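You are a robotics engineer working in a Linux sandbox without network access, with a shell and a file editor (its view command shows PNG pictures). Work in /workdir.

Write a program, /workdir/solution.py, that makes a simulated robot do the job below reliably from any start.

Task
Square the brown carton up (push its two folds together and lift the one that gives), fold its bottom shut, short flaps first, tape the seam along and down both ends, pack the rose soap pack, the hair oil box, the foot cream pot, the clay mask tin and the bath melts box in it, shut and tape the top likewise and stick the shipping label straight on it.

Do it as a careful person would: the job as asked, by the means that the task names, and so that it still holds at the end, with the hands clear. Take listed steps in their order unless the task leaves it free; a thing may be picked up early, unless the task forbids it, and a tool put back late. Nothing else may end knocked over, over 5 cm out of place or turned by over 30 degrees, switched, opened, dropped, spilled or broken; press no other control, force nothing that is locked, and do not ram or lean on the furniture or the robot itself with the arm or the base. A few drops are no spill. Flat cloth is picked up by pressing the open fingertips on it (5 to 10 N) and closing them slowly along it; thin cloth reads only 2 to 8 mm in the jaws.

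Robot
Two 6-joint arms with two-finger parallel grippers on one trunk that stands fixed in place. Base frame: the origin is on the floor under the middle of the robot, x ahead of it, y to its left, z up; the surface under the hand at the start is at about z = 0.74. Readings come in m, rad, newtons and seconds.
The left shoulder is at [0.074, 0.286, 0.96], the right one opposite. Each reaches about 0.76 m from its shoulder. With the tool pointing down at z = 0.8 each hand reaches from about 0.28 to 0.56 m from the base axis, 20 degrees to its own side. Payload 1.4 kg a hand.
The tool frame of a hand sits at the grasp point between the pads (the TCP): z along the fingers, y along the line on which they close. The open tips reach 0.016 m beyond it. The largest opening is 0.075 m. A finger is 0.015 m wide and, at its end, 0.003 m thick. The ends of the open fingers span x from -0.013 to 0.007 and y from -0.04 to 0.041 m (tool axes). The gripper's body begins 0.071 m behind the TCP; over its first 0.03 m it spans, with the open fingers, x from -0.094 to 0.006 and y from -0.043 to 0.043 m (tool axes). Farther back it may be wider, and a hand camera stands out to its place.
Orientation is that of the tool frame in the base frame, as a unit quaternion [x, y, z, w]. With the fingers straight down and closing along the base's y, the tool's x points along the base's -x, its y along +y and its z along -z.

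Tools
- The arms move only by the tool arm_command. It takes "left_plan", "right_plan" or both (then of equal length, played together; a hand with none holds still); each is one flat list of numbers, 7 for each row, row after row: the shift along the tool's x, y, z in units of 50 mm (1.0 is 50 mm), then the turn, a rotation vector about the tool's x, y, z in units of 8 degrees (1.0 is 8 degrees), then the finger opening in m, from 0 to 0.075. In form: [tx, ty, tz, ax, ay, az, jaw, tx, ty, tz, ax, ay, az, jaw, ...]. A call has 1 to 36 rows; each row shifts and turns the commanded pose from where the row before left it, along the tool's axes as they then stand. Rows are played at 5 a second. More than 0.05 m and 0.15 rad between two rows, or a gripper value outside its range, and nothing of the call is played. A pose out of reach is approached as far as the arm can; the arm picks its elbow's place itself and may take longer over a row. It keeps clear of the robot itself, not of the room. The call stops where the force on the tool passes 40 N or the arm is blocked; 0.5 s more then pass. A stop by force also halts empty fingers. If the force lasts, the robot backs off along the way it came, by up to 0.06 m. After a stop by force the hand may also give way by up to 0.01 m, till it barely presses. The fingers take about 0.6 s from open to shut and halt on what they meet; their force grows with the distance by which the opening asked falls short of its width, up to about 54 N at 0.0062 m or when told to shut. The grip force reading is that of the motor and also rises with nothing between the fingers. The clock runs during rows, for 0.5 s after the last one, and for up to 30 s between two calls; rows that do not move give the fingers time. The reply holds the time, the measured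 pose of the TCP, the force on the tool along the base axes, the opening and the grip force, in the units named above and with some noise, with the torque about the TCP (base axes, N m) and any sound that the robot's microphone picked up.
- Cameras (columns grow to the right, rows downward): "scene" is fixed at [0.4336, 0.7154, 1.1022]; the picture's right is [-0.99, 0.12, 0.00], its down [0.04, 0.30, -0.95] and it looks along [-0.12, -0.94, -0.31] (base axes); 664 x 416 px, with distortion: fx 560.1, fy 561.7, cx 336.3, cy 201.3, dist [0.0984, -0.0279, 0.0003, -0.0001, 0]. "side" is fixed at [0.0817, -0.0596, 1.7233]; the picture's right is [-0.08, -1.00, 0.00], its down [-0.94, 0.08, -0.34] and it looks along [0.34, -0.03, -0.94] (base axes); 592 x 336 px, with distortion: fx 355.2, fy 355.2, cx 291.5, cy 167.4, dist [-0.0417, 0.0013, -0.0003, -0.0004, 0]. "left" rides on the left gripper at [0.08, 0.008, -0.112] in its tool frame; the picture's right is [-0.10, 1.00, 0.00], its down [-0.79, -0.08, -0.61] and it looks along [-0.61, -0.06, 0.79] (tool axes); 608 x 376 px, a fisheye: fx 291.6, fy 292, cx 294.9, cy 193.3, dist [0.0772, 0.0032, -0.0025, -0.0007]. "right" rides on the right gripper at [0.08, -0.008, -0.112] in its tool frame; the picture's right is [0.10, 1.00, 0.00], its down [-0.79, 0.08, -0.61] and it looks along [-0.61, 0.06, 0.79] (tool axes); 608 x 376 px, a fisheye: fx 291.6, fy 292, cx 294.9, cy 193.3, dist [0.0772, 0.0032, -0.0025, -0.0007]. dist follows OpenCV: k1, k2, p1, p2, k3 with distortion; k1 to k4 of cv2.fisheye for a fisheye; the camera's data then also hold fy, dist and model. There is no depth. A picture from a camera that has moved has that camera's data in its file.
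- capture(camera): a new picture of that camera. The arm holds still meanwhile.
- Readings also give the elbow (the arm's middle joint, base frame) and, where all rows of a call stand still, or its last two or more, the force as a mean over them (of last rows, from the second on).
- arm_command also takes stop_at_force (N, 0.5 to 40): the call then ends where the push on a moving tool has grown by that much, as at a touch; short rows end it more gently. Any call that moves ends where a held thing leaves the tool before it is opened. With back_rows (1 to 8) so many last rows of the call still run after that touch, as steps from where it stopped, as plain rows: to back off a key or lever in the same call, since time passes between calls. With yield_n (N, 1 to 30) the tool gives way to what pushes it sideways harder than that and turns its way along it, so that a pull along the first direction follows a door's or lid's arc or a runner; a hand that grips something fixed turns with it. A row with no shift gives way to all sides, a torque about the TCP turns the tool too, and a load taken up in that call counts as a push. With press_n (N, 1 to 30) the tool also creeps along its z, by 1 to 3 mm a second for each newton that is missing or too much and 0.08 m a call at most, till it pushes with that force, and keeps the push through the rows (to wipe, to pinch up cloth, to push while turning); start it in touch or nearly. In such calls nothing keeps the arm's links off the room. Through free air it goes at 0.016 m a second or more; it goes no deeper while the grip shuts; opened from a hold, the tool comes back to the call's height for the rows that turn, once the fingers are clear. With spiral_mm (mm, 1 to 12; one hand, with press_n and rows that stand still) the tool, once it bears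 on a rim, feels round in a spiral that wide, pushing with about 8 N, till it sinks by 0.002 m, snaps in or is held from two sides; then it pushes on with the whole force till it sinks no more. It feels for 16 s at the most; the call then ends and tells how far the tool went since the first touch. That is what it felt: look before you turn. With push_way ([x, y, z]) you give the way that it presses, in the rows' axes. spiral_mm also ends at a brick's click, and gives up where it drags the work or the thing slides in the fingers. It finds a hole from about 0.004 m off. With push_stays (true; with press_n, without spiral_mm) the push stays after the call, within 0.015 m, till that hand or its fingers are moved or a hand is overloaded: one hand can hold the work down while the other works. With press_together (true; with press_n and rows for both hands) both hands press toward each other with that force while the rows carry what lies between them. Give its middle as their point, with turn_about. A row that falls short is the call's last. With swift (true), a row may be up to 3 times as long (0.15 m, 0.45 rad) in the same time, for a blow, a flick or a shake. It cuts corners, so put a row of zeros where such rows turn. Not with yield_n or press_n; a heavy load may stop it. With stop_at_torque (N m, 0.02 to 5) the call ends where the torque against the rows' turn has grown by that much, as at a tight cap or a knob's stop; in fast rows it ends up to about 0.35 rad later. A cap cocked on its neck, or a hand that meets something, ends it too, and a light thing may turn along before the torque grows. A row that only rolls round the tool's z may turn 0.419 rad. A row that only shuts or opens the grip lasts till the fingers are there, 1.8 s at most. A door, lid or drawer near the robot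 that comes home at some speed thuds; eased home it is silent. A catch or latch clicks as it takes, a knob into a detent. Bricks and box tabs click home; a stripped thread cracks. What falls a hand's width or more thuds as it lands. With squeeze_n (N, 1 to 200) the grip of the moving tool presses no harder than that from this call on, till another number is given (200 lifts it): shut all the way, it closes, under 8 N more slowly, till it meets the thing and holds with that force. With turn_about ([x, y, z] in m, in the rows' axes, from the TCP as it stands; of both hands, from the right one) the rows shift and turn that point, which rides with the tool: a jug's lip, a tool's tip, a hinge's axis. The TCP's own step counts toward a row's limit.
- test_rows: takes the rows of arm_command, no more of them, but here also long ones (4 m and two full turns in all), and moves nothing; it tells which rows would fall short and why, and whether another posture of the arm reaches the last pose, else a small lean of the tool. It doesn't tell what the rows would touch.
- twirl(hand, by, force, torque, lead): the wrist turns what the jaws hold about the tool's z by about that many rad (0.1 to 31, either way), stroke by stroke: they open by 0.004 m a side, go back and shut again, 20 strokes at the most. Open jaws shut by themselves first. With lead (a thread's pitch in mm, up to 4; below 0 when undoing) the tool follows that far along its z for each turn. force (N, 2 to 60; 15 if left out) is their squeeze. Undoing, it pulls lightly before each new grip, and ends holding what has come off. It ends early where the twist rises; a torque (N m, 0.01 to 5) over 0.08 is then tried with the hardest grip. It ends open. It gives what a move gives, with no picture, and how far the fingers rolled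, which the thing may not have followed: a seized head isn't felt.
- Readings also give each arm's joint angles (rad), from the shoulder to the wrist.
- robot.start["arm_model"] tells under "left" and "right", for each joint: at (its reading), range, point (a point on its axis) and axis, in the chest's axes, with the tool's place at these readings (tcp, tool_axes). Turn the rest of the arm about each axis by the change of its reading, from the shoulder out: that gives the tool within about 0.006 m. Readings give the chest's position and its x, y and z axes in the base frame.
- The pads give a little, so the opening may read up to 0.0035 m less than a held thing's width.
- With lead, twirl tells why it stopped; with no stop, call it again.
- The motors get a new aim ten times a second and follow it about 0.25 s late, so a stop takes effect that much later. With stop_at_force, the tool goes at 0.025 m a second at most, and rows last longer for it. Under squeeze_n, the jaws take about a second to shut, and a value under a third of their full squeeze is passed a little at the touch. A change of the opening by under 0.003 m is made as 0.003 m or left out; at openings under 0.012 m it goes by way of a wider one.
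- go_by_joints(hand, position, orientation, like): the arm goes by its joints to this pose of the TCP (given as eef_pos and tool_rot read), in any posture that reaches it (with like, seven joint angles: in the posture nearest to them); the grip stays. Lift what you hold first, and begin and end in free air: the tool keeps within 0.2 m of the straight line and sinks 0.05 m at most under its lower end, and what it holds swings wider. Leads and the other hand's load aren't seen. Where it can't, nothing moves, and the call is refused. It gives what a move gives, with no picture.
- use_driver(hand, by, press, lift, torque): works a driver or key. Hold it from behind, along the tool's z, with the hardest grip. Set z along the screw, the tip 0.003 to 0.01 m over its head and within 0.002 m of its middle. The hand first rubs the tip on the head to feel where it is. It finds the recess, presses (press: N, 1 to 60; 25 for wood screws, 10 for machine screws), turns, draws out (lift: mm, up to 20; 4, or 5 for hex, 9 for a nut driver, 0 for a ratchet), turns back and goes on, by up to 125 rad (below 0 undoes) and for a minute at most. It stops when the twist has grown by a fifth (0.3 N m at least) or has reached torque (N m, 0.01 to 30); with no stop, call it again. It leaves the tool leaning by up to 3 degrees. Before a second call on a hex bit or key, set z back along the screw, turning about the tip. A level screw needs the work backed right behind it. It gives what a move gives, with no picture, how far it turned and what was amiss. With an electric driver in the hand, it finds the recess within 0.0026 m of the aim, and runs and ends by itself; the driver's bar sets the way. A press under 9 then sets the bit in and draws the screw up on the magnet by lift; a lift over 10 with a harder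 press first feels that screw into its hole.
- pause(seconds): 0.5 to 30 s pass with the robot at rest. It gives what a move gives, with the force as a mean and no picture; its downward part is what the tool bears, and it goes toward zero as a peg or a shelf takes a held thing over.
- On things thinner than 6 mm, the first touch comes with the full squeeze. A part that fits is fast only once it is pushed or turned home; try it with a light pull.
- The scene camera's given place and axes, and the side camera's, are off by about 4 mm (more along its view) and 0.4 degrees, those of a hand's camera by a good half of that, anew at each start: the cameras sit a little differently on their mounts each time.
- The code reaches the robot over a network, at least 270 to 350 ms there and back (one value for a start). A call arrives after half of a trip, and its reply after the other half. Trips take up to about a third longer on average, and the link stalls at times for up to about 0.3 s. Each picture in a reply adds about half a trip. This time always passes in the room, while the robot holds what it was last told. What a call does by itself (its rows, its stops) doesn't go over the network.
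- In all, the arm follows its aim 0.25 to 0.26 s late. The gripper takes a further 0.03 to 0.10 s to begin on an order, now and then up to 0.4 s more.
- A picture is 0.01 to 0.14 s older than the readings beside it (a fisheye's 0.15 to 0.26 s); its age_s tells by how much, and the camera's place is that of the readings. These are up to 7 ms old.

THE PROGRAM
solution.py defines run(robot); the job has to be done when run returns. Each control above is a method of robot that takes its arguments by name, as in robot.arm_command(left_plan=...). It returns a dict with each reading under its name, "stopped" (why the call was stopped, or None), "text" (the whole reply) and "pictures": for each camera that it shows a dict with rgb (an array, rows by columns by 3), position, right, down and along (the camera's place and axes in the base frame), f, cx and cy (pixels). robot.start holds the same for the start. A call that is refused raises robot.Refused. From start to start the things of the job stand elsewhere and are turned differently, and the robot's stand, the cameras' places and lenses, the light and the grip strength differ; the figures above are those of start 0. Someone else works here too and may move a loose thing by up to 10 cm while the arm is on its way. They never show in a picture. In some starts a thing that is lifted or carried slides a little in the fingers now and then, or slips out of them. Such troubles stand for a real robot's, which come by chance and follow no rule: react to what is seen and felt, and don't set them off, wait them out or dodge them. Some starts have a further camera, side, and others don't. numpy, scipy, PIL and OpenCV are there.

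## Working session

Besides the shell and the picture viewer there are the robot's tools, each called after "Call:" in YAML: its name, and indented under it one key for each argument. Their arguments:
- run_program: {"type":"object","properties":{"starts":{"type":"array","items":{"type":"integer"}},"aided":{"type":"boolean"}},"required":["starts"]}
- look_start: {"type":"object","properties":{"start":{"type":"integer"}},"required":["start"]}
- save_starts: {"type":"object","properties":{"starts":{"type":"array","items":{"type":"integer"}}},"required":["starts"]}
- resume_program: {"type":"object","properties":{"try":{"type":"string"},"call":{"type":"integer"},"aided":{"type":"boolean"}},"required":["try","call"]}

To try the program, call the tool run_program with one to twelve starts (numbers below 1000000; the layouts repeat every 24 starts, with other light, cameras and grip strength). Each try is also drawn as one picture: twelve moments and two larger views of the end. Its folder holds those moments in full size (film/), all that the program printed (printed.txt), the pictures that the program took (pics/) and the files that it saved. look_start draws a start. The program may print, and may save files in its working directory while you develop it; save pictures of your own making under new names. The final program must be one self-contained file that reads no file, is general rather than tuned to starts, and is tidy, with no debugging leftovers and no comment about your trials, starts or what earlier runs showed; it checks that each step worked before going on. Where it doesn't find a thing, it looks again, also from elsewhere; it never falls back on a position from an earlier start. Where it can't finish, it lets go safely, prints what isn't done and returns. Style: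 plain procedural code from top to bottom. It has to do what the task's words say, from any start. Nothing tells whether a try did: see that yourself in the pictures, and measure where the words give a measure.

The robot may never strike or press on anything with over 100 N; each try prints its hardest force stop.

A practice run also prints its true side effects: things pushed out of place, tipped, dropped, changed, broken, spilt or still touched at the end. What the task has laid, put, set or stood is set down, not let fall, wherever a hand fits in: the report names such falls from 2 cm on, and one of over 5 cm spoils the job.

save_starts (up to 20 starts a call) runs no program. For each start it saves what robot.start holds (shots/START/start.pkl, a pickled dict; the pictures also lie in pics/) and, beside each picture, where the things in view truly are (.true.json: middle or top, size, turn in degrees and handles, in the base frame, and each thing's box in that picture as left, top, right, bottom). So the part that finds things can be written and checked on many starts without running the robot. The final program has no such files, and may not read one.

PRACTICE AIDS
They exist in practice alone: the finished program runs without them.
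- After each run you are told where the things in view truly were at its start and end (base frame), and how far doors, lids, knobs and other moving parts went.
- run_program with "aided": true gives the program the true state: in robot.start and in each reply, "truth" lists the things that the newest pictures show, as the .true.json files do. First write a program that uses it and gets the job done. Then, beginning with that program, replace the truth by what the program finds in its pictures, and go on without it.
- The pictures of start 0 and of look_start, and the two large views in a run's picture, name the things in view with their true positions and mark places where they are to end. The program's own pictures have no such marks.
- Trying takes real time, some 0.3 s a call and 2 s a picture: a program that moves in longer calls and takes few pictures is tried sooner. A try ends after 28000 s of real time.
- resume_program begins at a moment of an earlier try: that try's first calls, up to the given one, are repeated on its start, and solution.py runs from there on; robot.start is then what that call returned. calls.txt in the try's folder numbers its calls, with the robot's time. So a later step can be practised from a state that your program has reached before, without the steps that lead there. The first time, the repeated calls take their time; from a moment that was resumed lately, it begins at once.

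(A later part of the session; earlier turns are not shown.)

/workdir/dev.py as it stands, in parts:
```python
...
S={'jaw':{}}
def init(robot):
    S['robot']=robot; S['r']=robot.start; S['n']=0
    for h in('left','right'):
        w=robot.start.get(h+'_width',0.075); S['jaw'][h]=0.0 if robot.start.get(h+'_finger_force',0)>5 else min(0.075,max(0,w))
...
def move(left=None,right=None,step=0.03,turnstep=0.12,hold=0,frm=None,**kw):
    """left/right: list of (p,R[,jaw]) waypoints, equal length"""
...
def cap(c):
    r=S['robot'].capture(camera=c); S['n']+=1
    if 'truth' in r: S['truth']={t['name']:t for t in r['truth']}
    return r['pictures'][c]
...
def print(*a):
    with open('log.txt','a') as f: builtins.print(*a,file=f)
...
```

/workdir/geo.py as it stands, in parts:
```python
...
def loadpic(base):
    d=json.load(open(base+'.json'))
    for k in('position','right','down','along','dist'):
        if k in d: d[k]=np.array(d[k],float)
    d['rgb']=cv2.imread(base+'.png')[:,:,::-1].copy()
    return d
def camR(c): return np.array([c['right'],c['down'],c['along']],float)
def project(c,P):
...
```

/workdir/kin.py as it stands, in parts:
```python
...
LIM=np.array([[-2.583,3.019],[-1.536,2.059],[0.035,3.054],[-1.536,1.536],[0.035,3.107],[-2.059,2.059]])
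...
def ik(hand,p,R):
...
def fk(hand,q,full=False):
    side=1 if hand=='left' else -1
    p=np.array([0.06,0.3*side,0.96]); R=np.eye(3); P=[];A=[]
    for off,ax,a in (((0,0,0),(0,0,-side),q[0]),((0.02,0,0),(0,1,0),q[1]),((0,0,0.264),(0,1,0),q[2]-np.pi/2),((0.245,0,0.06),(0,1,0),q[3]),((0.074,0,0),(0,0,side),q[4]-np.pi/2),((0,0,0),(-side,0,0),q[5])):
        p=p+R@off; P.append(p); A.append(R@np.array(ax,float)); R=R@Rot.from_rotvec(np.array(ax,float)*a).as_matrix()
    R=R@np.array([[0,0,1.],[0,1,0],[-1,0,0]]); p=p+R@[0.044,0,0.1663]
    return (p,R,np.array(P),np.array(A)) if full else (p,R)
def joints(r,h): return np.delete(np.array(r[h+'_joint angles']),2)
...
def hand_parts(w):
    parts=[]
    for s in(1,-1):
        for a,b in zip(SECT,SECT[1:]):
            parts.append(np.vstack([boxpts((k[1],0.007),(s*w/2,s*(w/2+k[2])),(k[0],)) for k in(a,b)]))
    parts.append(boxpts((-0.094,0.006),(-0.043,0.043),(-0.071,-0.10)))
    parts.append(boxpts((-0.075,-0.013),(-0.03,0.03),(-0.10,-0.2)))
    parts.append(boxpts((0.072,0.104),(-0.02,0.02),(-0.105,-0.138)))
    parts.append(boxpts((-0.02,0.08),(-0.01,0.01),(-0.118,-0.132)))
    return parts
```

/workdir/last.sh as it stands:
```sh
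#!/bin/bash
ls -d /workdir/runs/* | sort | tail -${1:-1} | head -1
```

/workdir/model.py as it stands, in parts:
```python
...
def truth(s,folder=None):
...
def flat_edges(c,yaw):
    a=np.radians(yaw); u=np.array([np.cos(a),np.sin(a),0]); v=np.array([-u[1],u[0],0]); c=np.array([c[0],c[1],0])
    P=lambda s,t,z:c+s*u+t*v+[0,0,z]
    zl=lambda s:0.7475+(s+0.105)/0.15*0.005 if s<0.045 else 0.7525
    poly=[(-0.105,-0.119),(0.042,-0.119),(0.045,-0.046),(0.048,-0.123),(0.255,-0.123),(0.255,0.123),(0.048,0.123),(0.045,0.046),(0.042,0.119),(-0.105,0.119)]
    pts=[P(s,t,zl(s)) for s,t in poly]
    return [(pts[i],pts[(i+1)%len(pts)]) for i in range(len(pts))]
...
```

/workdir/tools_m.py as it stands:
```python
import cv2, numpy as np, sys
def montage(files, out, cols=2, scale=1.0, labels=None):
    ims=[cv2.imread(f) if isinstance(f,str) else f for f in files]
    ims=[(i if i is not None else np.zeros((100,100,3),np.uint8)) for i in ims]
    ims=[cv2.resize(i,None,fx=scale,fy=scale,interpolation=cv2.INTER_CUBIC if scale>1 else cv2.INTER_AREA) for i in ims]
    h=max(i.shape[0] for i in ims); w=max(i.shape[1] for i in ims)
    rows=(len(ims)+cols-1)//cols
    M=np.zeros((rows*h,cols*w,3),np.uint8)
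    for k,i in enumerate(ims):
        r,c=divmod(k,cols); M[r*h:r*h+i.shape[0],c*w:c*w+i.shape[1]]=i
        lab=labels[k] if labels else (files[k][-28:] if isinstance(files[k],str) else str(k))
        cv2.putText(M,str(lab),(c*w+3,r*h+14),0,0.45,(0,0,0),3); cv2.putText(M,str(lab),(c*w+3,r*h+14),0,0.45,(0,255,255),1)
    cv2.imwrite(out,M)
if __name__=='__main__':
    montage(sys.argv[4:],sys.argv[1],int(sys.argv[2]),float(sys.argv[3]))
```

View /workdir/tmp/m1.png

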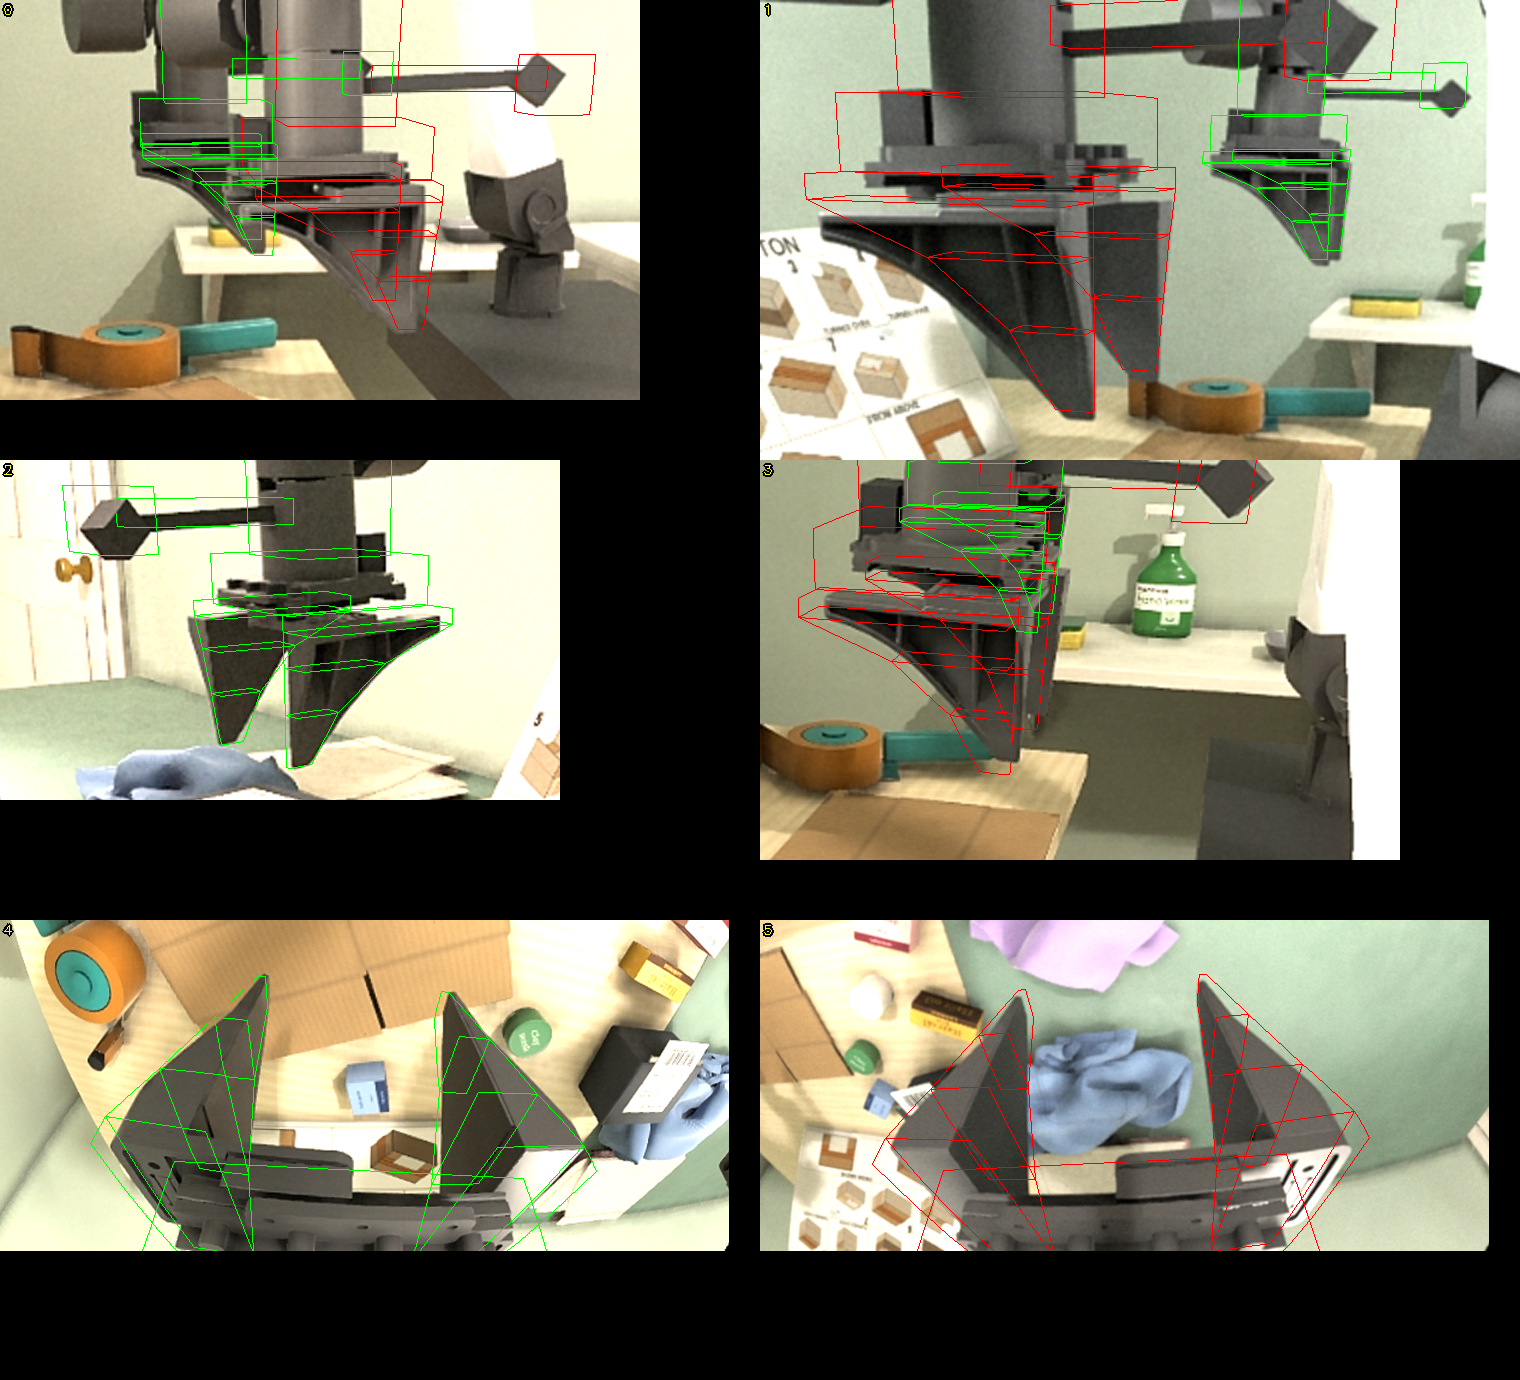

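```bash
cd /workdir; sed -i 's/^SECT=.*/SECT=[(0.016,-0.008,0.003),(-0.012,-0.023,0.011),(-0.037,-0.05,0.021),(-0.053,-0.092,0.029),(-0.064,-0.092,0.029)]/; s/boxpts((-0.094,0.006),(-0.043,0.043),(-0.071,-0.10))/boxpts((-0.094,0.006),(-0.043,0.043),(-0.062,-0.10))/; s/boxpts((0.072,0.104),(-0.02,0.02),(-0.105,-0.138))/boxpts((0.07,0.10),(-0.02,0.02),(-0.103,-0.134))/' kin.py
cat > gen_poses.py <<'E'
import pickle,sys
from kin import *; from model import *
rng=np.random.default_rng(1)
out={}
for s in (3,0,6):
    st=pickle.load(open('shots/%d/start.pkl'%s,'rb')); T=truth(s); E=flat_edges(T['brown carton']['centre'],T['brown carton']['yaw'])
    pts=np.array([e[0] for e in E]+[(e[0]+e[1])/2 for e in E]); cx=T['brown carton']['centre'][0]
    for h in('right','left'):
        cam=dict(st['pictures'][h]); p0=np.array(st[h+'_eef_pos']); R0=Rot.from_quat(st[h+'_tool_rot']).as_matrix()
        mp=R0.T@(cam['position']-p0); mR=camR(cam)@R0
        H=np.vstack(hand_parts(0.0)); L=[]
        while len(L)<18:
            q=rng.uniform(LIM[:,0]+0.1,LIM[:,1]-0.1); q[0]=rng.uniform(-0.5,1.0) if h=='right' else rng.uniform(0.3,1.2)
            p,R=fk(h,q); W=p+H@R.T
            if W[:,2].min()<0.85 or W[:,0].min()<0.22 or W[:,0].max()>cx+0.24 or p[2]>1.1 or R[2,2]>0.05 or abs(p[1]+0.15)>0.4: continue
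            if np.abs(ik(h,p,R)[0]-q).max()>0.01: continue
            cam['position']=p+R@mp; cam['right'],cam['down'],cam['along']=mR@R.T
            uv=project(cam,pts); vis=(uv[:,0]>5)&(uv[:,0]<600)&(uv[:,1]>5)&(uv[:,1]<290)&~(uv[:,1]>150+1.7*np.abs(uv[:,0]-297))
            if vis.mean()<0.7: continue
            L.append((q,p,R))
        cur=np.delete(st[h+'_joint angles'],2); O=[]
        while L:
            k=int(np.argmin([np.abs(l[0]-cur).sum() for l in L])); O.append(L.pop(k)); cur=O[-1][0]
        out[s,h]=O; print(s,h,np.round(np.std([o[0] for o in O],0),2))
pickle.dump(out,open('tmp/poses.pkl','wb'))
E
time python3 gen_poses.py
cat > solution.py <<'E'
import sys; sys.path.insert(0,'/workdir')
from dev import *
def jmove(h,q1):
    q0=joints(S['r'],h); n=int(np.ceil(np.abs(q1-q0).max()/0.1))
    w=[fk(h,q0+(q1-q0)*t)+(0.0,) for t in np.linspace(0,1,n+1)[1:]]
    H=np.vstack(hand_parts(0.0))
    w=[(p+[0,0,max(0,0.85-(p+H@R.T)[:,2].min())],R,j) for p,R,j in w]
    move(**{h:w},step=0.048,turnstep=0.145,hold=1)
def run(robot):
    init(robot)
    s={0.333:0,0.258:3,0.305:6,0.306:6}[round(robot.start['right_eef_pos'][0],3)]
    P=pickle.load(open('/workdir/tmp/poses.pkl','rb')); D=[]
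    park={'left':np.array([-0.5,0.07,1.6,1.4,1.57,0]),'right':np.array([-0.5,0.07,1.6,1.4,1.57,0])}
    jmove('left',park['left'])
    for h in('right','left'):
        for q,p,R in P[s,h]:
            jmove(h,q); D.append((h,S['r'],cap(h)))
        jmove(h,park[h])
    pickle.dump(D,open('data.pkl','wb'))
E
```

```text
3 right [0.37 0.33 0.41 0.3  0.41 1.4 ]
3 left [0.17 0.33 0.67 0.61 0.3  1.36]
0 right [0.48 0.31 0.48 0.32 0.55 1.53]
0 left [0.16 0.44 0.72 0.73 0.35 1.06]
6 right [0.32 0.42 0.68 0.51 0.53 1.16]
6 left [0.18 0.32 0.57 0.71 0.59 1.35]
real	0m4.094s
user	0m4.234s
sys	0m0.052s
```

Call:
run_program:
  starts: [3,0,6]

```text
start 3: the program ran to its end; ended at 142 s after 76 calls; force stops 0; side effects: none; picture: runs/009_start3/film.png
truly, at the start (base frame, m): brown carton middle [0.375, -0.105, 0.742], turned -90.0 degrees; rose soap pack middle [0.257, 0.204, 0.754], turned 66.0 degrees; brown carton inside top [0.333, -0.105, 0.818], turned -90.0 degrees; hair oil box middle [0.394, 0.24, 0.757], turned -119.0 degrees; foot cream pot middle [0.347, 0.14, 0.759], turned 87.0 degrees; clay mask tin middle [0.451, 0.057, 0.754], turned 37.0 degrees; bath melts box middle [0.544, 0.042, 0.758], turned -46.0 degrees; shipping label middle [0.522, 0.182, 0.815], turned -78.0 degrees; purple face cloth middle [0.302, 0.435, 0.768], its own corners [[0.325, 0.547, 0.743], [0.36, 0.43, 0.745], [0.268, 0.32, 0.743], [0.366, 0.452, 0.786]], 21% lying open; brown carton left bottom flap middle [0.293, -0.075, 0.748], turned to 0.0 degrees (shut 90.0, open 0.0); brown carton front bottom flap middle [0.289, -0.105, 0.742], turned to 0.0 degrees (shut 90.0, open 0.0); brown carton left wall middle [0.375, -0.075, 0.748], turned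 to 2.0 degrees (shut 90.0, open 0.0); brown carton back bottom flap middle [0.289, -0.255, 0.751], turned to 0.0 degrees (shut 90.0, open 0.0); brown carton left top flap middle [0.457, -0.075, 0.748], turned to 0.0 degrees (shut 90.0, open 0.0); brown carton back wall middle [0.375, -0.255, 0.751], turned to 178.0 degrees (shut 90.0, open 0.0); brown carton front top flap middle [0.461, -0.105, 0.742], turned to 0.0 degrees (shut 90.0, open 0.0)
truly, at the end (base frame, m): brown carton middle [0.375, -0.105, 0.742], turned -90.0 degrees; rose soap pack middle [0.257, 0.204, 0.754], turned 66.0 degrees; brown carton inside top [0.333, -0.105, 0.818], turned -90.0 degrees; hair oil box middle [0.394, 0.24, 0.757], turned -119.0 degrees; foot cream pot middle [0.347, 0.14, 0.759], turned 87.0 degrees; clay mask tin middle [0.451, 0.057, 0.754], turned 37.0 degrees; bath melts box middle [0.544, 0.042, 0.758], turned -46.0 degrees; shipping label middle [0.522, 0.182, 0.815], turned -78.0 degrees; purple face cloth middle [0.302, 0.435, 0.768], its own corners [[0.325, 0.547, 0.743], [0.36, 0.43, 0.745], [0.268, 0.32, 0.743], [0.366, 0.452, 0.786]], 21% lying open; teal tape gun middle [0.408, -0.442, 0.769], turned 15.0 degrees; brown carton right bottom flap middle [0.293, -0.285, 0.744], turned to -0.0 degrees (shut 90.0, open 0.0); brown carton back bottom flap middle [0.289, -0.255, 0.751], turned to 0.0 degrees (shut 90.0, open 0.0); brown carton back wall middle [0.375, -0.255, 0.751], turned to 178.0 degrees (shut 90.0, open 0.0); sponge middle [0.28, -0.75, 0.856]; brown carton back top flap middle [0.461, -0.255, 0.751], turned to 0.0 degrees (shut 90.0, open 0.0); blue sleep shorts middle [0.557, 0.406, 0.772], its own corners (two of the hem, then the upper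 outer ends) [[0.605, 0.366, 0.741], [0.585, 0.476, 0.741], [0.608, 0.493, 0.766], [0.648, 0.363, 0.745]], the middle of its top edge [0.565, 0.491, 0.785], 19% lying open
truly, parts that move: brown carton left bottom flap turns from 90 (shut) to 0 (open) degrees: 0 at the start, 0 to 0 on the way, 0 at the end; brown carton front bottom flap turns from 90 (shut) to 0 (open) degrees: 0 at the start, 0 to 0 on the way, 0 at the end; brown carton left wall turns from 90 (shut) to 0 (open) degrees: 2 at the start, 2 to 2 on the way, 2 at the end; brown carton back bottom flap turns from 90 (shut) to 0 (open) degrees: 0 at the start, 0 to 0 on the way, 0 at the end; brown carton left top flap turns from 90 (shut) to 0 (open) degrees: 0 at the start, 0 to 0 on the way, 0 at the end; brown carton back wall turns from 90 (shut) to 0 (open) degrees: 178 at the start, 178 to 178 on the way, 178 at the end; brown carton front top flap turns from 90 (shut) to 0 (open) degrees: 0 at the start, 0 to 0 on the way, 0 at the end; brown carton back top flap turns from 90 (shut) to 0 (open) degrees: 0 at the start, 0 to 0 on the way, 0 at the end

start 0: the program ran to its end; ended at 134 s after 75 calls; force stops 1, the hardest at 40 N; side effects: none; picture: runs/009_start0/film.png
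truly, at the start (base frame, m): brown carton middle [0.355, -0.184, 0.742], turned -65.0 degrees; rose soap pack middle [0.277, 0.166, 0.754], turned -105.0 degrees; brown carton inside top [0.316, -0.201, 0.818], turned -65.0 degrees; hair oil box middle [0.352, 0.128, 0.757], turned -99.0 degrees; foot cream pot middle [0.267, -0.01, 0.759], turned 115.0 degrees; clay mask tin middle [0.46, -0.009, 0.754], turned 36.0 degrees; bath melts box middle [0.569, -0.179, 0.758], turned -163.0 degrees; shipping label middle [0.459, 0.178, 0.815], turned -87.0 degrees; brown carton left wall middle [0.342, -0.156, 0.748], turned to 2.0 degrees (shut 90.0, open 0.0); brown carton left bottom flap middle [0.267, -0.191, 0.748], turned to 0.0 degrees (shut 90.0, open 0.0); brown carton front bottom flap middle [0.276, -0.22, 0.742], turned to 0.0 degrees (shut 90.0, open 0.0); brown carton left top flap middle [0.417, -0.122, 0.748], turned to 0.0 degrees (shut 90.0, open 0.0); brown carton back wall middle [0.418, -0.32, 0.751], turned to 178.0 degrees (shut 90.0, open 0.0); brown carton front top flap middle [0.433, -0.147, 0.742], turned to 0.0 degrees (shut 90.0, open 0.0); brown carton back bottom flap middle [0.339, -0.356, 0.751], turned to 0.0 degrees (shut 90.0, open 0.0); brown carton back top flap middle [0.496, -0.283, 0.751], turned to 0.0 degrees (shut 90.0, open 0.0)
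truly, at the end (base frame, m): brown carton middle [0.355, -0.184, 0.742], turned -65.0 degrees; rose soap pack middle [0.277, 0.166, 0.754], turned -105.0 degrees; brown carton inside top [0.316, -0.201, 0.818], turned -65.0 degrees; hair oil box middle [0.352, 0.128, 0.757], turned -99.0 degrees; foot cream pot middle [0.267, -0.01, 0.759], turned 115.0 degrees; clay mask tin middle [0.46, -0.009, 0.754], turned 36.0 degrees; bath melts box middle [0.569, -0.179, 0.758], turned -163.0 degrees; shipping label middle [0.459, 0.178, 0.815], turned -87.0 degrees; purple face cloth middle [0.302, 0.384, 0.768], its own corners [[0.325, 0.497, 0.743], [0.361, 0.38, 0.745], [0.268, 0.27, 0.743], [0.366, 0.402, 0.786]], 21% lying open; brown carton back bottom flap middle [0.339, -0.356, 0.751], turned to 0.0 degrees (shut 90.0, open 0.0); teal tape gun middle [0.405, -0.524, 0.769], turned 19.0 degrees; brown carton back wall middle [0.418, -0.32, 0.751], turned to 178.0 degrees (shut 90.0, open 0.0); brown carton front bottom flap middle [0.276, -0.22, 0.742], turned to 0.0 degrees (shut 90.0, open 0.0); brown carton left bottom flap middle [0.267, -0.191, 0.748], turned to 0.0 degrees (shut 90.0, open 0.0); brown carton back top flap middle [0.496, -0.283, 0.751], turned to 0.0 degrees (shut 90.0, open 0.0); brown carton right top flap middle [0.505, -0.312, 0.744], turned to -0.0 degrees (shut 90.0, open 0.0)
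truly, parts that move: brown carton left wall turns from 90 (shut) to 0 (open) degrees: 2 at the start, 2 to 2 on the way, 2 at the end; brown carton left bottom flap turns from 90 (shut) to 0 (open) degrees: 0 at the start, 0 to 0 on the way, 0 at the end; brown carton front bottom flap turns from 90 (shut) to 0 (open) degrees: 0 at the start, 0 to 0 on the way, 0 at the end; brown carton left top flap turns from 90 (shut) to 0 (open) degrees: 0 at the start, 0 to 0 on the way, 0 at the end; brown carton back wall turns from 90 (shut) to 0 (open) degrees: 178 at the start, 178 to 178 on the way, 178 at the end; brown carton front top flap turns from 90 (shut) to 0 (open) degrees: 0 at the start, 0 to 0 on the way, 0 at the end; brown carton back bottom flap turns from 90 (shut) to 0 (open) degrees: 0 at the start, 0 to 0 on the way, 0 at the end; brown carton back top flap turns from 90 (shut) to 0 (open) degrees: 0 at the start, 0 to 0 on the way, 0 at the end

start 6: the program ran to its end; ended at 141 s after 75 calls; force stops 0; side effects: none; picture: runs/009_start6/film.png
truly, at the start (base frame, m): brown carton middle [0.525, -0.155, 0.742], turned -90.0 degrees; rose soap pack middle [0.443, 0.167, 0.754], turned 77.0 degrees; brown carton inside top [0.483, -0.155, 0.818], turned -90.0 degrees; hair oil box middle [0.535, 0.183, 0.757], turned 78.0 degrees; foot cream pot middle [0.4, -0.02, 0.759], turned -7.0 degrees; clay mask tin middle [0.543, 0.063, 0.754], turned 20.0 degrees; bath melts box middle [0.421, 0.079, 0.758], turned 4.0 degrees; shipping label middle [0.64, 0.115, 0.815], turned -90.0 degrees; purple face cloth middle [0.452, 0.385, 0.768], its own corners [[0.475, 0.497, 0.743], [0.511, 0.38, 0.745], [0.418, 0.271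, 0.743], [0.516, 0.402, 0.786]], 21% lying open; brown carton left bottom flap middle [0.443, -0.125, 0.748], turned to 0.0 degrees (shut 90.0, open 0.0); brown carton front bottom flap middle [0.439, -0.155, 0.742], turned to 0.0 degrees (shut 90.0, open 0.0); brown carton back bottom flap middle [0.439, -0.305, 0.751], turned to 0.0 degrees (shut 90.0, open 0.0); brown carton left wall middle [0.525, -0.125, 0.748], turned to 2.0 degrees (shut 90.0, open 0.0); brown carton right bottom flap middle [0.443, -0.335, 0.744], turned to -0.0 degrees (shut 90.0, open 0.0); brown carton back wall middle [0.525, -0.305, 0.751], turned to 178.0 degrees (shut 90.0, open 0.0); brown carton left top flap middle [0.607, -0.125, 0.748], turned to 0.0 degrees (shut 90.0, open 0.0)
truly, at the end (base frame, m): brown carton middle [0.525, -0.155, 0.742], turned -90.0 degrees; rose soap pack middle [0.443, 0.167, 0.754], turned 77.0 degrees; brown carton inside top [0.483, -0.155, 0.818], turned -90.0 degrees; hair oil box middle [0.535, 0.183, 0.757], turned 78.0 degrees; foot cream pot middle [0.4, -0.02, 0.759], turned -7.0 degrees; clay mask tin middle [0.543, 0.063, 0.754], turned 20.0 degrees; bath melts box middle [0.421, 0.079, 0.758], turned 4.0 degrees; shipping label middle [0.64, 0.115, 0.815], turned -90.0 degrees; purple face cloth middle [0.452, 0.385, 0.768], its own corners [[0.475, 0.497, 0.743], [0.511, 0.38, 0.745], [0.418, 0.271, 0.743], [0.516, 0.402, 0.786]], 21% lying open; brown carton right bottom flap middle [0.443, -0.335, 0.744], turned to -0.0 degrees (shut 90.0, open 0.0); brown carton back bottom flap middle [0.439, -0.305, 0.751], turned to 0.0 degrees (shut 90.0, open 0.0); brown carton right wall middle [0.525, -0.335, 0.744], turned to 2.0 degrees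 (shut 90.0, open 0.0); brown carton back wall middle [0.525, -0.305, 0.751], turned to 178.0 degrees (shut 90.0, open 0.0); teal tape gun middle [0.559, -0.526, 0.769], turned 10.0 degrees; brown carton front bottom flap middle [0.439, -0.155, 0.742], turned to 0.0 degrees (shut 90.0, open 0.0); sponge middle [0.43, -0.8, 0.856]
truly, parts that move: brown carton left bottom flap turns from 90 (shut) to 0 (open) degrees: 0 at the start, 0 to 0 on the way, 0 at the end; brown carton front bottom flap turns from 90 (shut) to 0 (open) degrees: 0 at the start, 0 to 0 on the way, 0 at the end; brown carton back bottom flap turns from 90 (shut) to 0 (open) degrees: 0 at the start, 0 to 0 on the way, 0 at the end; brown carton left wall turns from 90 (shut) to 0 (open) degrees: 2 at the start, 2 to 2 on the way, 2 at the end; brown carton right bottom flap turns from 90 (shut) to 0 (open) degrees: -0 at the start, -0 to -0 on the way, -0 at the end; brown carton back wall turns from 90 (shut) to 0 (open) degrees: 178 at the start, 178 to 178 on the way, 178 at the end; brown carton left top flap turns from 90 (shut) to 0 (open) degrees: 0 at the start, 0 to 0 on the way, 0 at the end; brown carton right wall turns from 90 (shut) to 0 (open) degrees: 2 at the start, 2 to 2 on the way, 2 at the end
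```

```bash
cd /workdir; for k in 3 2 1; do R=$(./last.sh $k); echo $R; cat $R/log.txt 2>/dev/null| head -5; stat -c '%y %n' $R/solution.py $R/data.pkl; done
```

```text
/workdir/runs/009_start0
   STOPPED stopped in row 14 (left hand): the force on the tool passed its limit at 40 N (the reading
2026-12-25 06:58:03.370700084 +0000 /workdir/runs/009_start0/solution.py
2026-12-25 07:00:13.950539975 +0000 /workdir/runs/009_start0/data.pkl
/workdir/runs/009_start3
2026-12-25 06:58:05.090086945 +0000 /workdir/runs/009_start3/solution.py
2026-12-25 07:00:21.998539613 +0000 /workdir/runs/009_start3/data.pkl
/workdir/runs/009_start6
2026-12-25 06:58:05.256244844 +0000 /workdir/runs/009_start6/solution.py
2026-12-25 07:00:19.254539736 +0000 /workdir/runs/009_start6/data.pkl
```

```bash
cd /workdir; python3 - <<'E'
from model import *
from tools_m import montage
ims=[]
for s,c in [(0,'scene'),(9,'side'),(9,'right'),(7,'scene'),(12,'right'),(3,'side')]:
    cam=loadpic('shots/%d/pics/000_%s'%(s,c)); I=cv2.GaussianBlur(cam['rgb'].astype(np.float32),(0,0),0.8); L=np.log(I+8)
    a=L[...,0]-L[...,1]; b=L[...,1]-L[...,2]
    f=lambda x,lo,hi:cv2.applyColorMap(np.clip((x-lo)/(hi-lo)*255,0,255).astype(np.uint8),cv2.COLORMAP_TURBO)
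    ims+=[cam['rgb'][:,:,::-1].copy(),f(a,-0.1,0.6),f(b,-0.1,0.9)]
montage(ims,'tmp/m1.png',6,0.5)
E
```

```text
(no output)
```

View /workdir/tmp/m1.png

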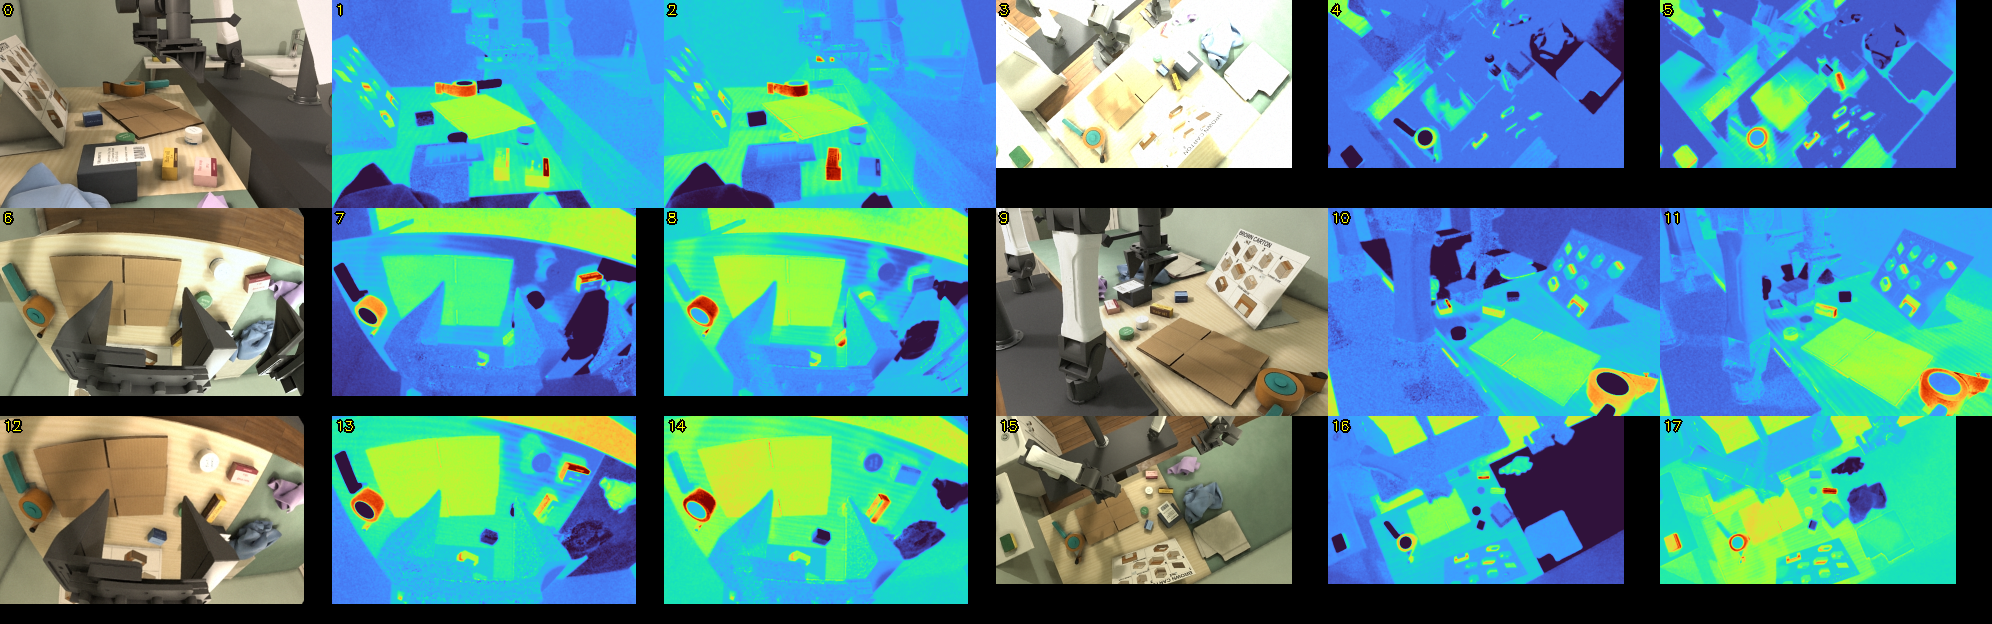

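```bash
cd /workdir && ls -la && cat dev.py && cat kin.py
```

```text
total 72
drwxr-xr-x  8 agent agent 4096 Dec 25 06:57 .
drwxr-xr-x 22 root  root  4096 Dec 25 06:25 ..
drwxr-xr-x  2 agent agent 4096 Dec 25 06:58 __pycache__
-rw-r--r--  1 agent agent 4554 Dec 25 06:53 dev.py
-rw-r--r--  1 agent agent 1527 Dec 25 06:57 gen_poses.py
-rw-r--r--  1 agent agent 2290 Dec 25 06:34 geo.py
-rw-r--r--  1 agent agent 2645 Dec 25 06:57 kin.py
-rwxr-xr-x  1 agent agent   67 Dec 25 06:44 last.sh
-rw-r--r--  1 agent agent 2113 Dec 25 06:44 model.py
drwxr-xr-x  2 agent agent 4096 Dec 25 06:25 pics
drwxr-xr-x 11 agent agent 4096 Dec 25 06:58 runs
drwxr-xr-x 26 agent agent 4096 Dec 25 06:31 shots
-rw-r--r--  1 agent agent  847 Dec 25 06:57 solution.py
drwxr-xr-x  3 agent agent 4096 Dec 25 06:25 start0
-rw-r--r--  1 agent agent 1133 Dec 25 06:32 tab.py
drwxr-xr-x  2 agent agent 4096 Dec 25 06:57 tmp
-rw-r--r--  1 agent agent  940 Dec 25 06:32 tools_m.py
import numpy as np, cv2, time, pickle
from scipy.spatial.transform import Rotation as Rot
from kin import *
from geo import *
np.set_printoptions(precision=3,suppress=True,linewidth=200)
S={'jaw':{}}
def init(robot):
    S['robot']=robot; S['r']=robot.start; S['n']=0
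    for h in('left','right'):
        w=robot.start.get(h+'_width',0.075); S['jaw'][h]=0.0 if robot.start.get(h+'_finger_force',0)>5 else min(0.075,max(0,w))
def pose(h): r=S['r']; return np.array(r[h+'_eef_pos']),Rot.from_quat(r[h+'_tool_rot']).as_matrix()
def force(h): return np.array(S['r'][h+'_force'])
def width(h): return S['r'][h+'_width']
def ang(A,B): return np.linalg.norm(Rot.from_matrix(A.T@B).as_rotvec())
def steps(h,a,b,step,turnstep):
    return max(1,int(np.ceil(max(np.linalg.norm(b[0]-a[0])/step,ang(a[1],b[1])/turnstep)-1e-6)))
def call(**kw):
    r=S['robot'].arm_command(**kw); S['r']=r; S['n']+=1
    if r['stopped']: print('   STOPPED',r['stopped'][:90])
    return r
def move(left=None,right=None,step=0.03,turnstep=0.12,hold=0,frm=None,**kw):
    """left/right: list of (p,R[,jaw]) waypoints, equal length"""
    P={h:w for h,w in(('left',left),('right',right)) if w is not None}
    P={h:([w] if isinstance(w,tuple) else w) for h,w in P.items()}
    cur={h:(frm[h] if frm and h in frm else pose(h)) for h in P}; rows={h:[] for h in P}
    N=len(next(iter(P.values())))
    for k in range(N):
        tg={h:(np.array(P[h][k][0],float),P[h][k][1]) for h in P}
        n=max(steps(h,cur[h],tg[h],step,turnstep) for h in P)
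        for h in P:
            if len(P[h][k])>2: S['jaw'][h]=P[h][k][2]
            m=ik(h,*tg[h])
            if m[1]<0: print('   unreachable',h,tg[h][0],m)
            p,R=cur[h]; w=Rot.from_matrix(R.T@tg[h][1]).as_rotvec()/n; d=(tg[h][0]-p)/n; dR=Rot.from_rotvec(w).as_matrix()
            for i in range(n):
                rows[h].append([*(R.T@d/0.05),*(w/np.radians(8)),S['jaw'][h]]); R=R@dR
            cur[h]=tg[h]
    for h in P: rows[h]+= [[0]*6+[S['jaw'][h]]]*hold
    n=len(rows[h])
    for i in range(0,n,36):
        r=call(**{h+'_plan':[float(v) for row in rows[h][i:i+36] for v in row] for h in P},**kw)
        if r['stopped']: break
    return r
def settle(left=None,right=None,tol=0.002,n=2):
    for _ in range(n):
        bad={h:w for h,w in(('left',left),('right',right)) if w is not None and (np.linalg.norm(pose(h)[0]-w[0])>tol or ang(pose(h)[1],w[1])>0.025)}
        if not bad: break
        move(**bad)
def go(left=None,right=None,**kw):
    r=move(left,right,**kw)
    if not r['stopped']: settle(*[(w[-1] if isinstance(w,list) else w) for w in(left,right)])
    return S['r']
def rel(h,d,**kw):
    p,R=pose(h); return move(**{h:(p+d,R)},**kw)
def grip(h,w,**kw):
    S['jaw'][h]=w; return call(**{h+'_plan':[0]*6+[w]},**kw)
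def cap(c):
    r=S['robot'].capture(camera=c); S['n']+=1
    if 'truth' in r: S['truth']={t['name']:t for t in r['truth']}
    return r['pictures'][c]
def show(tag=''):
    r=S['r']; print('[%d] %s t=%.0f'%(S['n'],tag,r['t']),*['| %s p=%s F=%s w=%.4f'%(h[0],pose(h)[0],np.round(force(h),0),width(h)) for h in('left','right')])
def carton():
    T=S.get('truth',{}); c=T.get('brown carton',{})
    print('   carton',c.get('centre'),c.get('yaw'),c.get('tilt'),{k[13:].replace(' flap','').replace('bottom','B').replace('top','T'):t['now'] for k,t in sorted(T.items()) if 'now' in t})
def lean(h,p,deg,roll=0,x=None):
    """tool leaning outward from the arm's base by deg; x: wished tool x"""
    b=np.array([0.06,0.3 if h=='left' else -0.3]); e=np.r_[np.array(p[:2])-b,0]; e/=np.linalg.norm(e)
    z=np.sin(np.radians(deg))*e+[0,0,-np.cos(np.radians(deg))]
    R=tool(z,x if x is not None else -e+[0,0,-0.001-np.tan(np.radians(min(deg,85)))])
    return np.array(p,float),R@turn([0,0,1],roll)
import builtins
def print(*a):
    with open('log.txt','a') as f: builtins.print(*a,file=f)
def carton():
    T=S.get('truth',{}); c=T.get('brown carton',{})
    nm=lambda k:k[13]+({'w':'W','b':'B','t':'T'}[k[13:].split()[1][0]])
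    print('   carton',c.get('centre'),c.get('yaw'),c.get('tilt'),' '.join('%s=%d'%(nm(k),t['now']) for k,t in sorted(T.items(),key=lambda kv:nm(kv[0])[::-1] if 'now' in kv[1] else '') if 'now' in t))
def show(tag=''):
    r=S['r']; print('[%d] %s t=%.0f'%(S['n'],tag,r['t']),*['| %s %d %d %d F %d %d %d w%.1f'%(h[0],*np.round(pose(h)[0]*1000),*np.round(force(h)),width(h)*1000) for h in('left','right')])
def tip(t,R,jaw=None): return (np.array(t,float)-0.016*R[:,2],R)+(() if jaw is None else (jaw,))
def look(c='side'): cap(c); carton(); return S['truth']
import numpy as np
from scipy.spatial.transform import Rotation as Rot
LIM=np.array([[-2.583,3.019],[-1.536,2.059],[0.035,3.054],[-1.536,1.536],[0.035,3.107],[-2.059,2.059]])
def tool(z,x):
    z=np.array(z,float); z/=np.linalg.norm(z); x=np.array(x,float); x=x-z*(x@z); x/=np.linalg.norm(x)
    return np.c_[x,np.cross(z,x),z]
def turn(axis,deg):
    a=np.array(axis,float); return Rot.from_rotvec(a/np.linalg.norm(a)*np.radians(deg)).as_matrix()
def ik(hand,p,R):
    side=1 if hand=='left' else -1
    x,z=R[:,0],R[:,2]
    w=np.asarray(p)-0.1663*z-0.044*x-[0.06,0.3*side,0.96]
    yaw=np.arctan2(w[1],w[0]); er=np.array([np.cos(yaw),np.sin(yaw),0]); n=np.array([-er[1],er[0],0])
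    b=np.arcsin(np.clip(z@n,-1,1)); phi=np.arctan2(-z[2],z@er)
    if phi<-2: phi+=2*np.pi
    u=np.sin(phi)*er+np.array([0,0,np.cos(phi)])
    roll=np.arctan2(np.cross(-u,x)@z,-u@x)
    r=w@er-0.02-0.074*np.cos(phi); h=w[2]+0.074*np.sin(phi)
    L1,L2=0.264,np.hypot(0.245,0.06); D=np.hypot(r,h)
    c=(D*D-L1*L1-L2*L2)/(2*L1*L2); over=max(0,D-L1-L2)
    g=np.arccos(np.clip(c,-1,1))
    q2=np.arctan2(r,h)-np.arctan2(L2*np.sin(g),L1+L2*np.cos(g)); q3=g+np.arctan2(0.06,0.245)
    q=np.array([-side*yaw,q2,q3,phi-q2-q3+np.pi/2,np.pi/2+side*b,-side*roll])
    m=min((q-LIM[:,0]).min(),(LIM[:,1]-q).min(),(L1+L2-D)*8)
    return q,m
def fk(hand,q,full=False):
    side=1 if hand=='left' else -1
    p=np.array([0.06,0.3*side,0.96]); R=np.eye(3); P=[];A=[]
    for off,ax,a in (((0,0,0),(0,0,-side),q[0]),((0.02,0,0),(0,1,0),q[1]),((0,0,0.264),(0,1,0),q[2]-np.pi/2),((0.245,0,0.06),(0,1,0),q[3]),((0.074,0,0),(0,0,side),q[4]-np.pi/2),((0,0,0),(-side,0,0),q[5])):
        p=p+R@off; P.append(p); A.append(R@np.array(ax,float)); R=R@Rot.from_rotvec(np.array(ax,float)*a).as_matrix()
    R=R@np.array([[0,0,1.],[0,1,0],[-1,0,0]]); p=p+R@[0.044,0,0.1663]
    return (p,R,np.array(P),np.array(A)) if full else (p,R)
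def joints(r,h): return np.delete(np.array(r[h+'_joint angles']),2)
def boxpts(x,y,z): return np.array([[a,b,c] for a in x for b in y for c in z],float)
SECT=[(0.016,-0.008,0.003),(-0.012,-0.023,0.011),(-0.037,-0.05,0.021),(-0.053,-0.092,0.029),(-0.064,-0.092,0.029)]
def hand_parts(w):
    parts=[]
    for s in(1,-1):
        for a,b in zip(SECT,SECT[1:]):
            parts.append(np.vstack([boxpts((k[1],0.007),(s*w/2,s*(w/2+k[2])),(k[0],)) for k in(a,b)]))
    parts.append(boxpts((-0.094,0.006),(-0.043,0.043),(-0.062,-0.10)))
    parts.append(boxpts((-0.075,-0.013),(-0.03,0.03),(-0.10,-0.2)))
    parts.append(boxpts((0.07,0.10),(-0.02,0.02),(-0.103,-0.134)))
    parts.append(boxpts((-0.02,0.08),(-0.01,0.01),(-0.118,-0.132)))
    return parts
```

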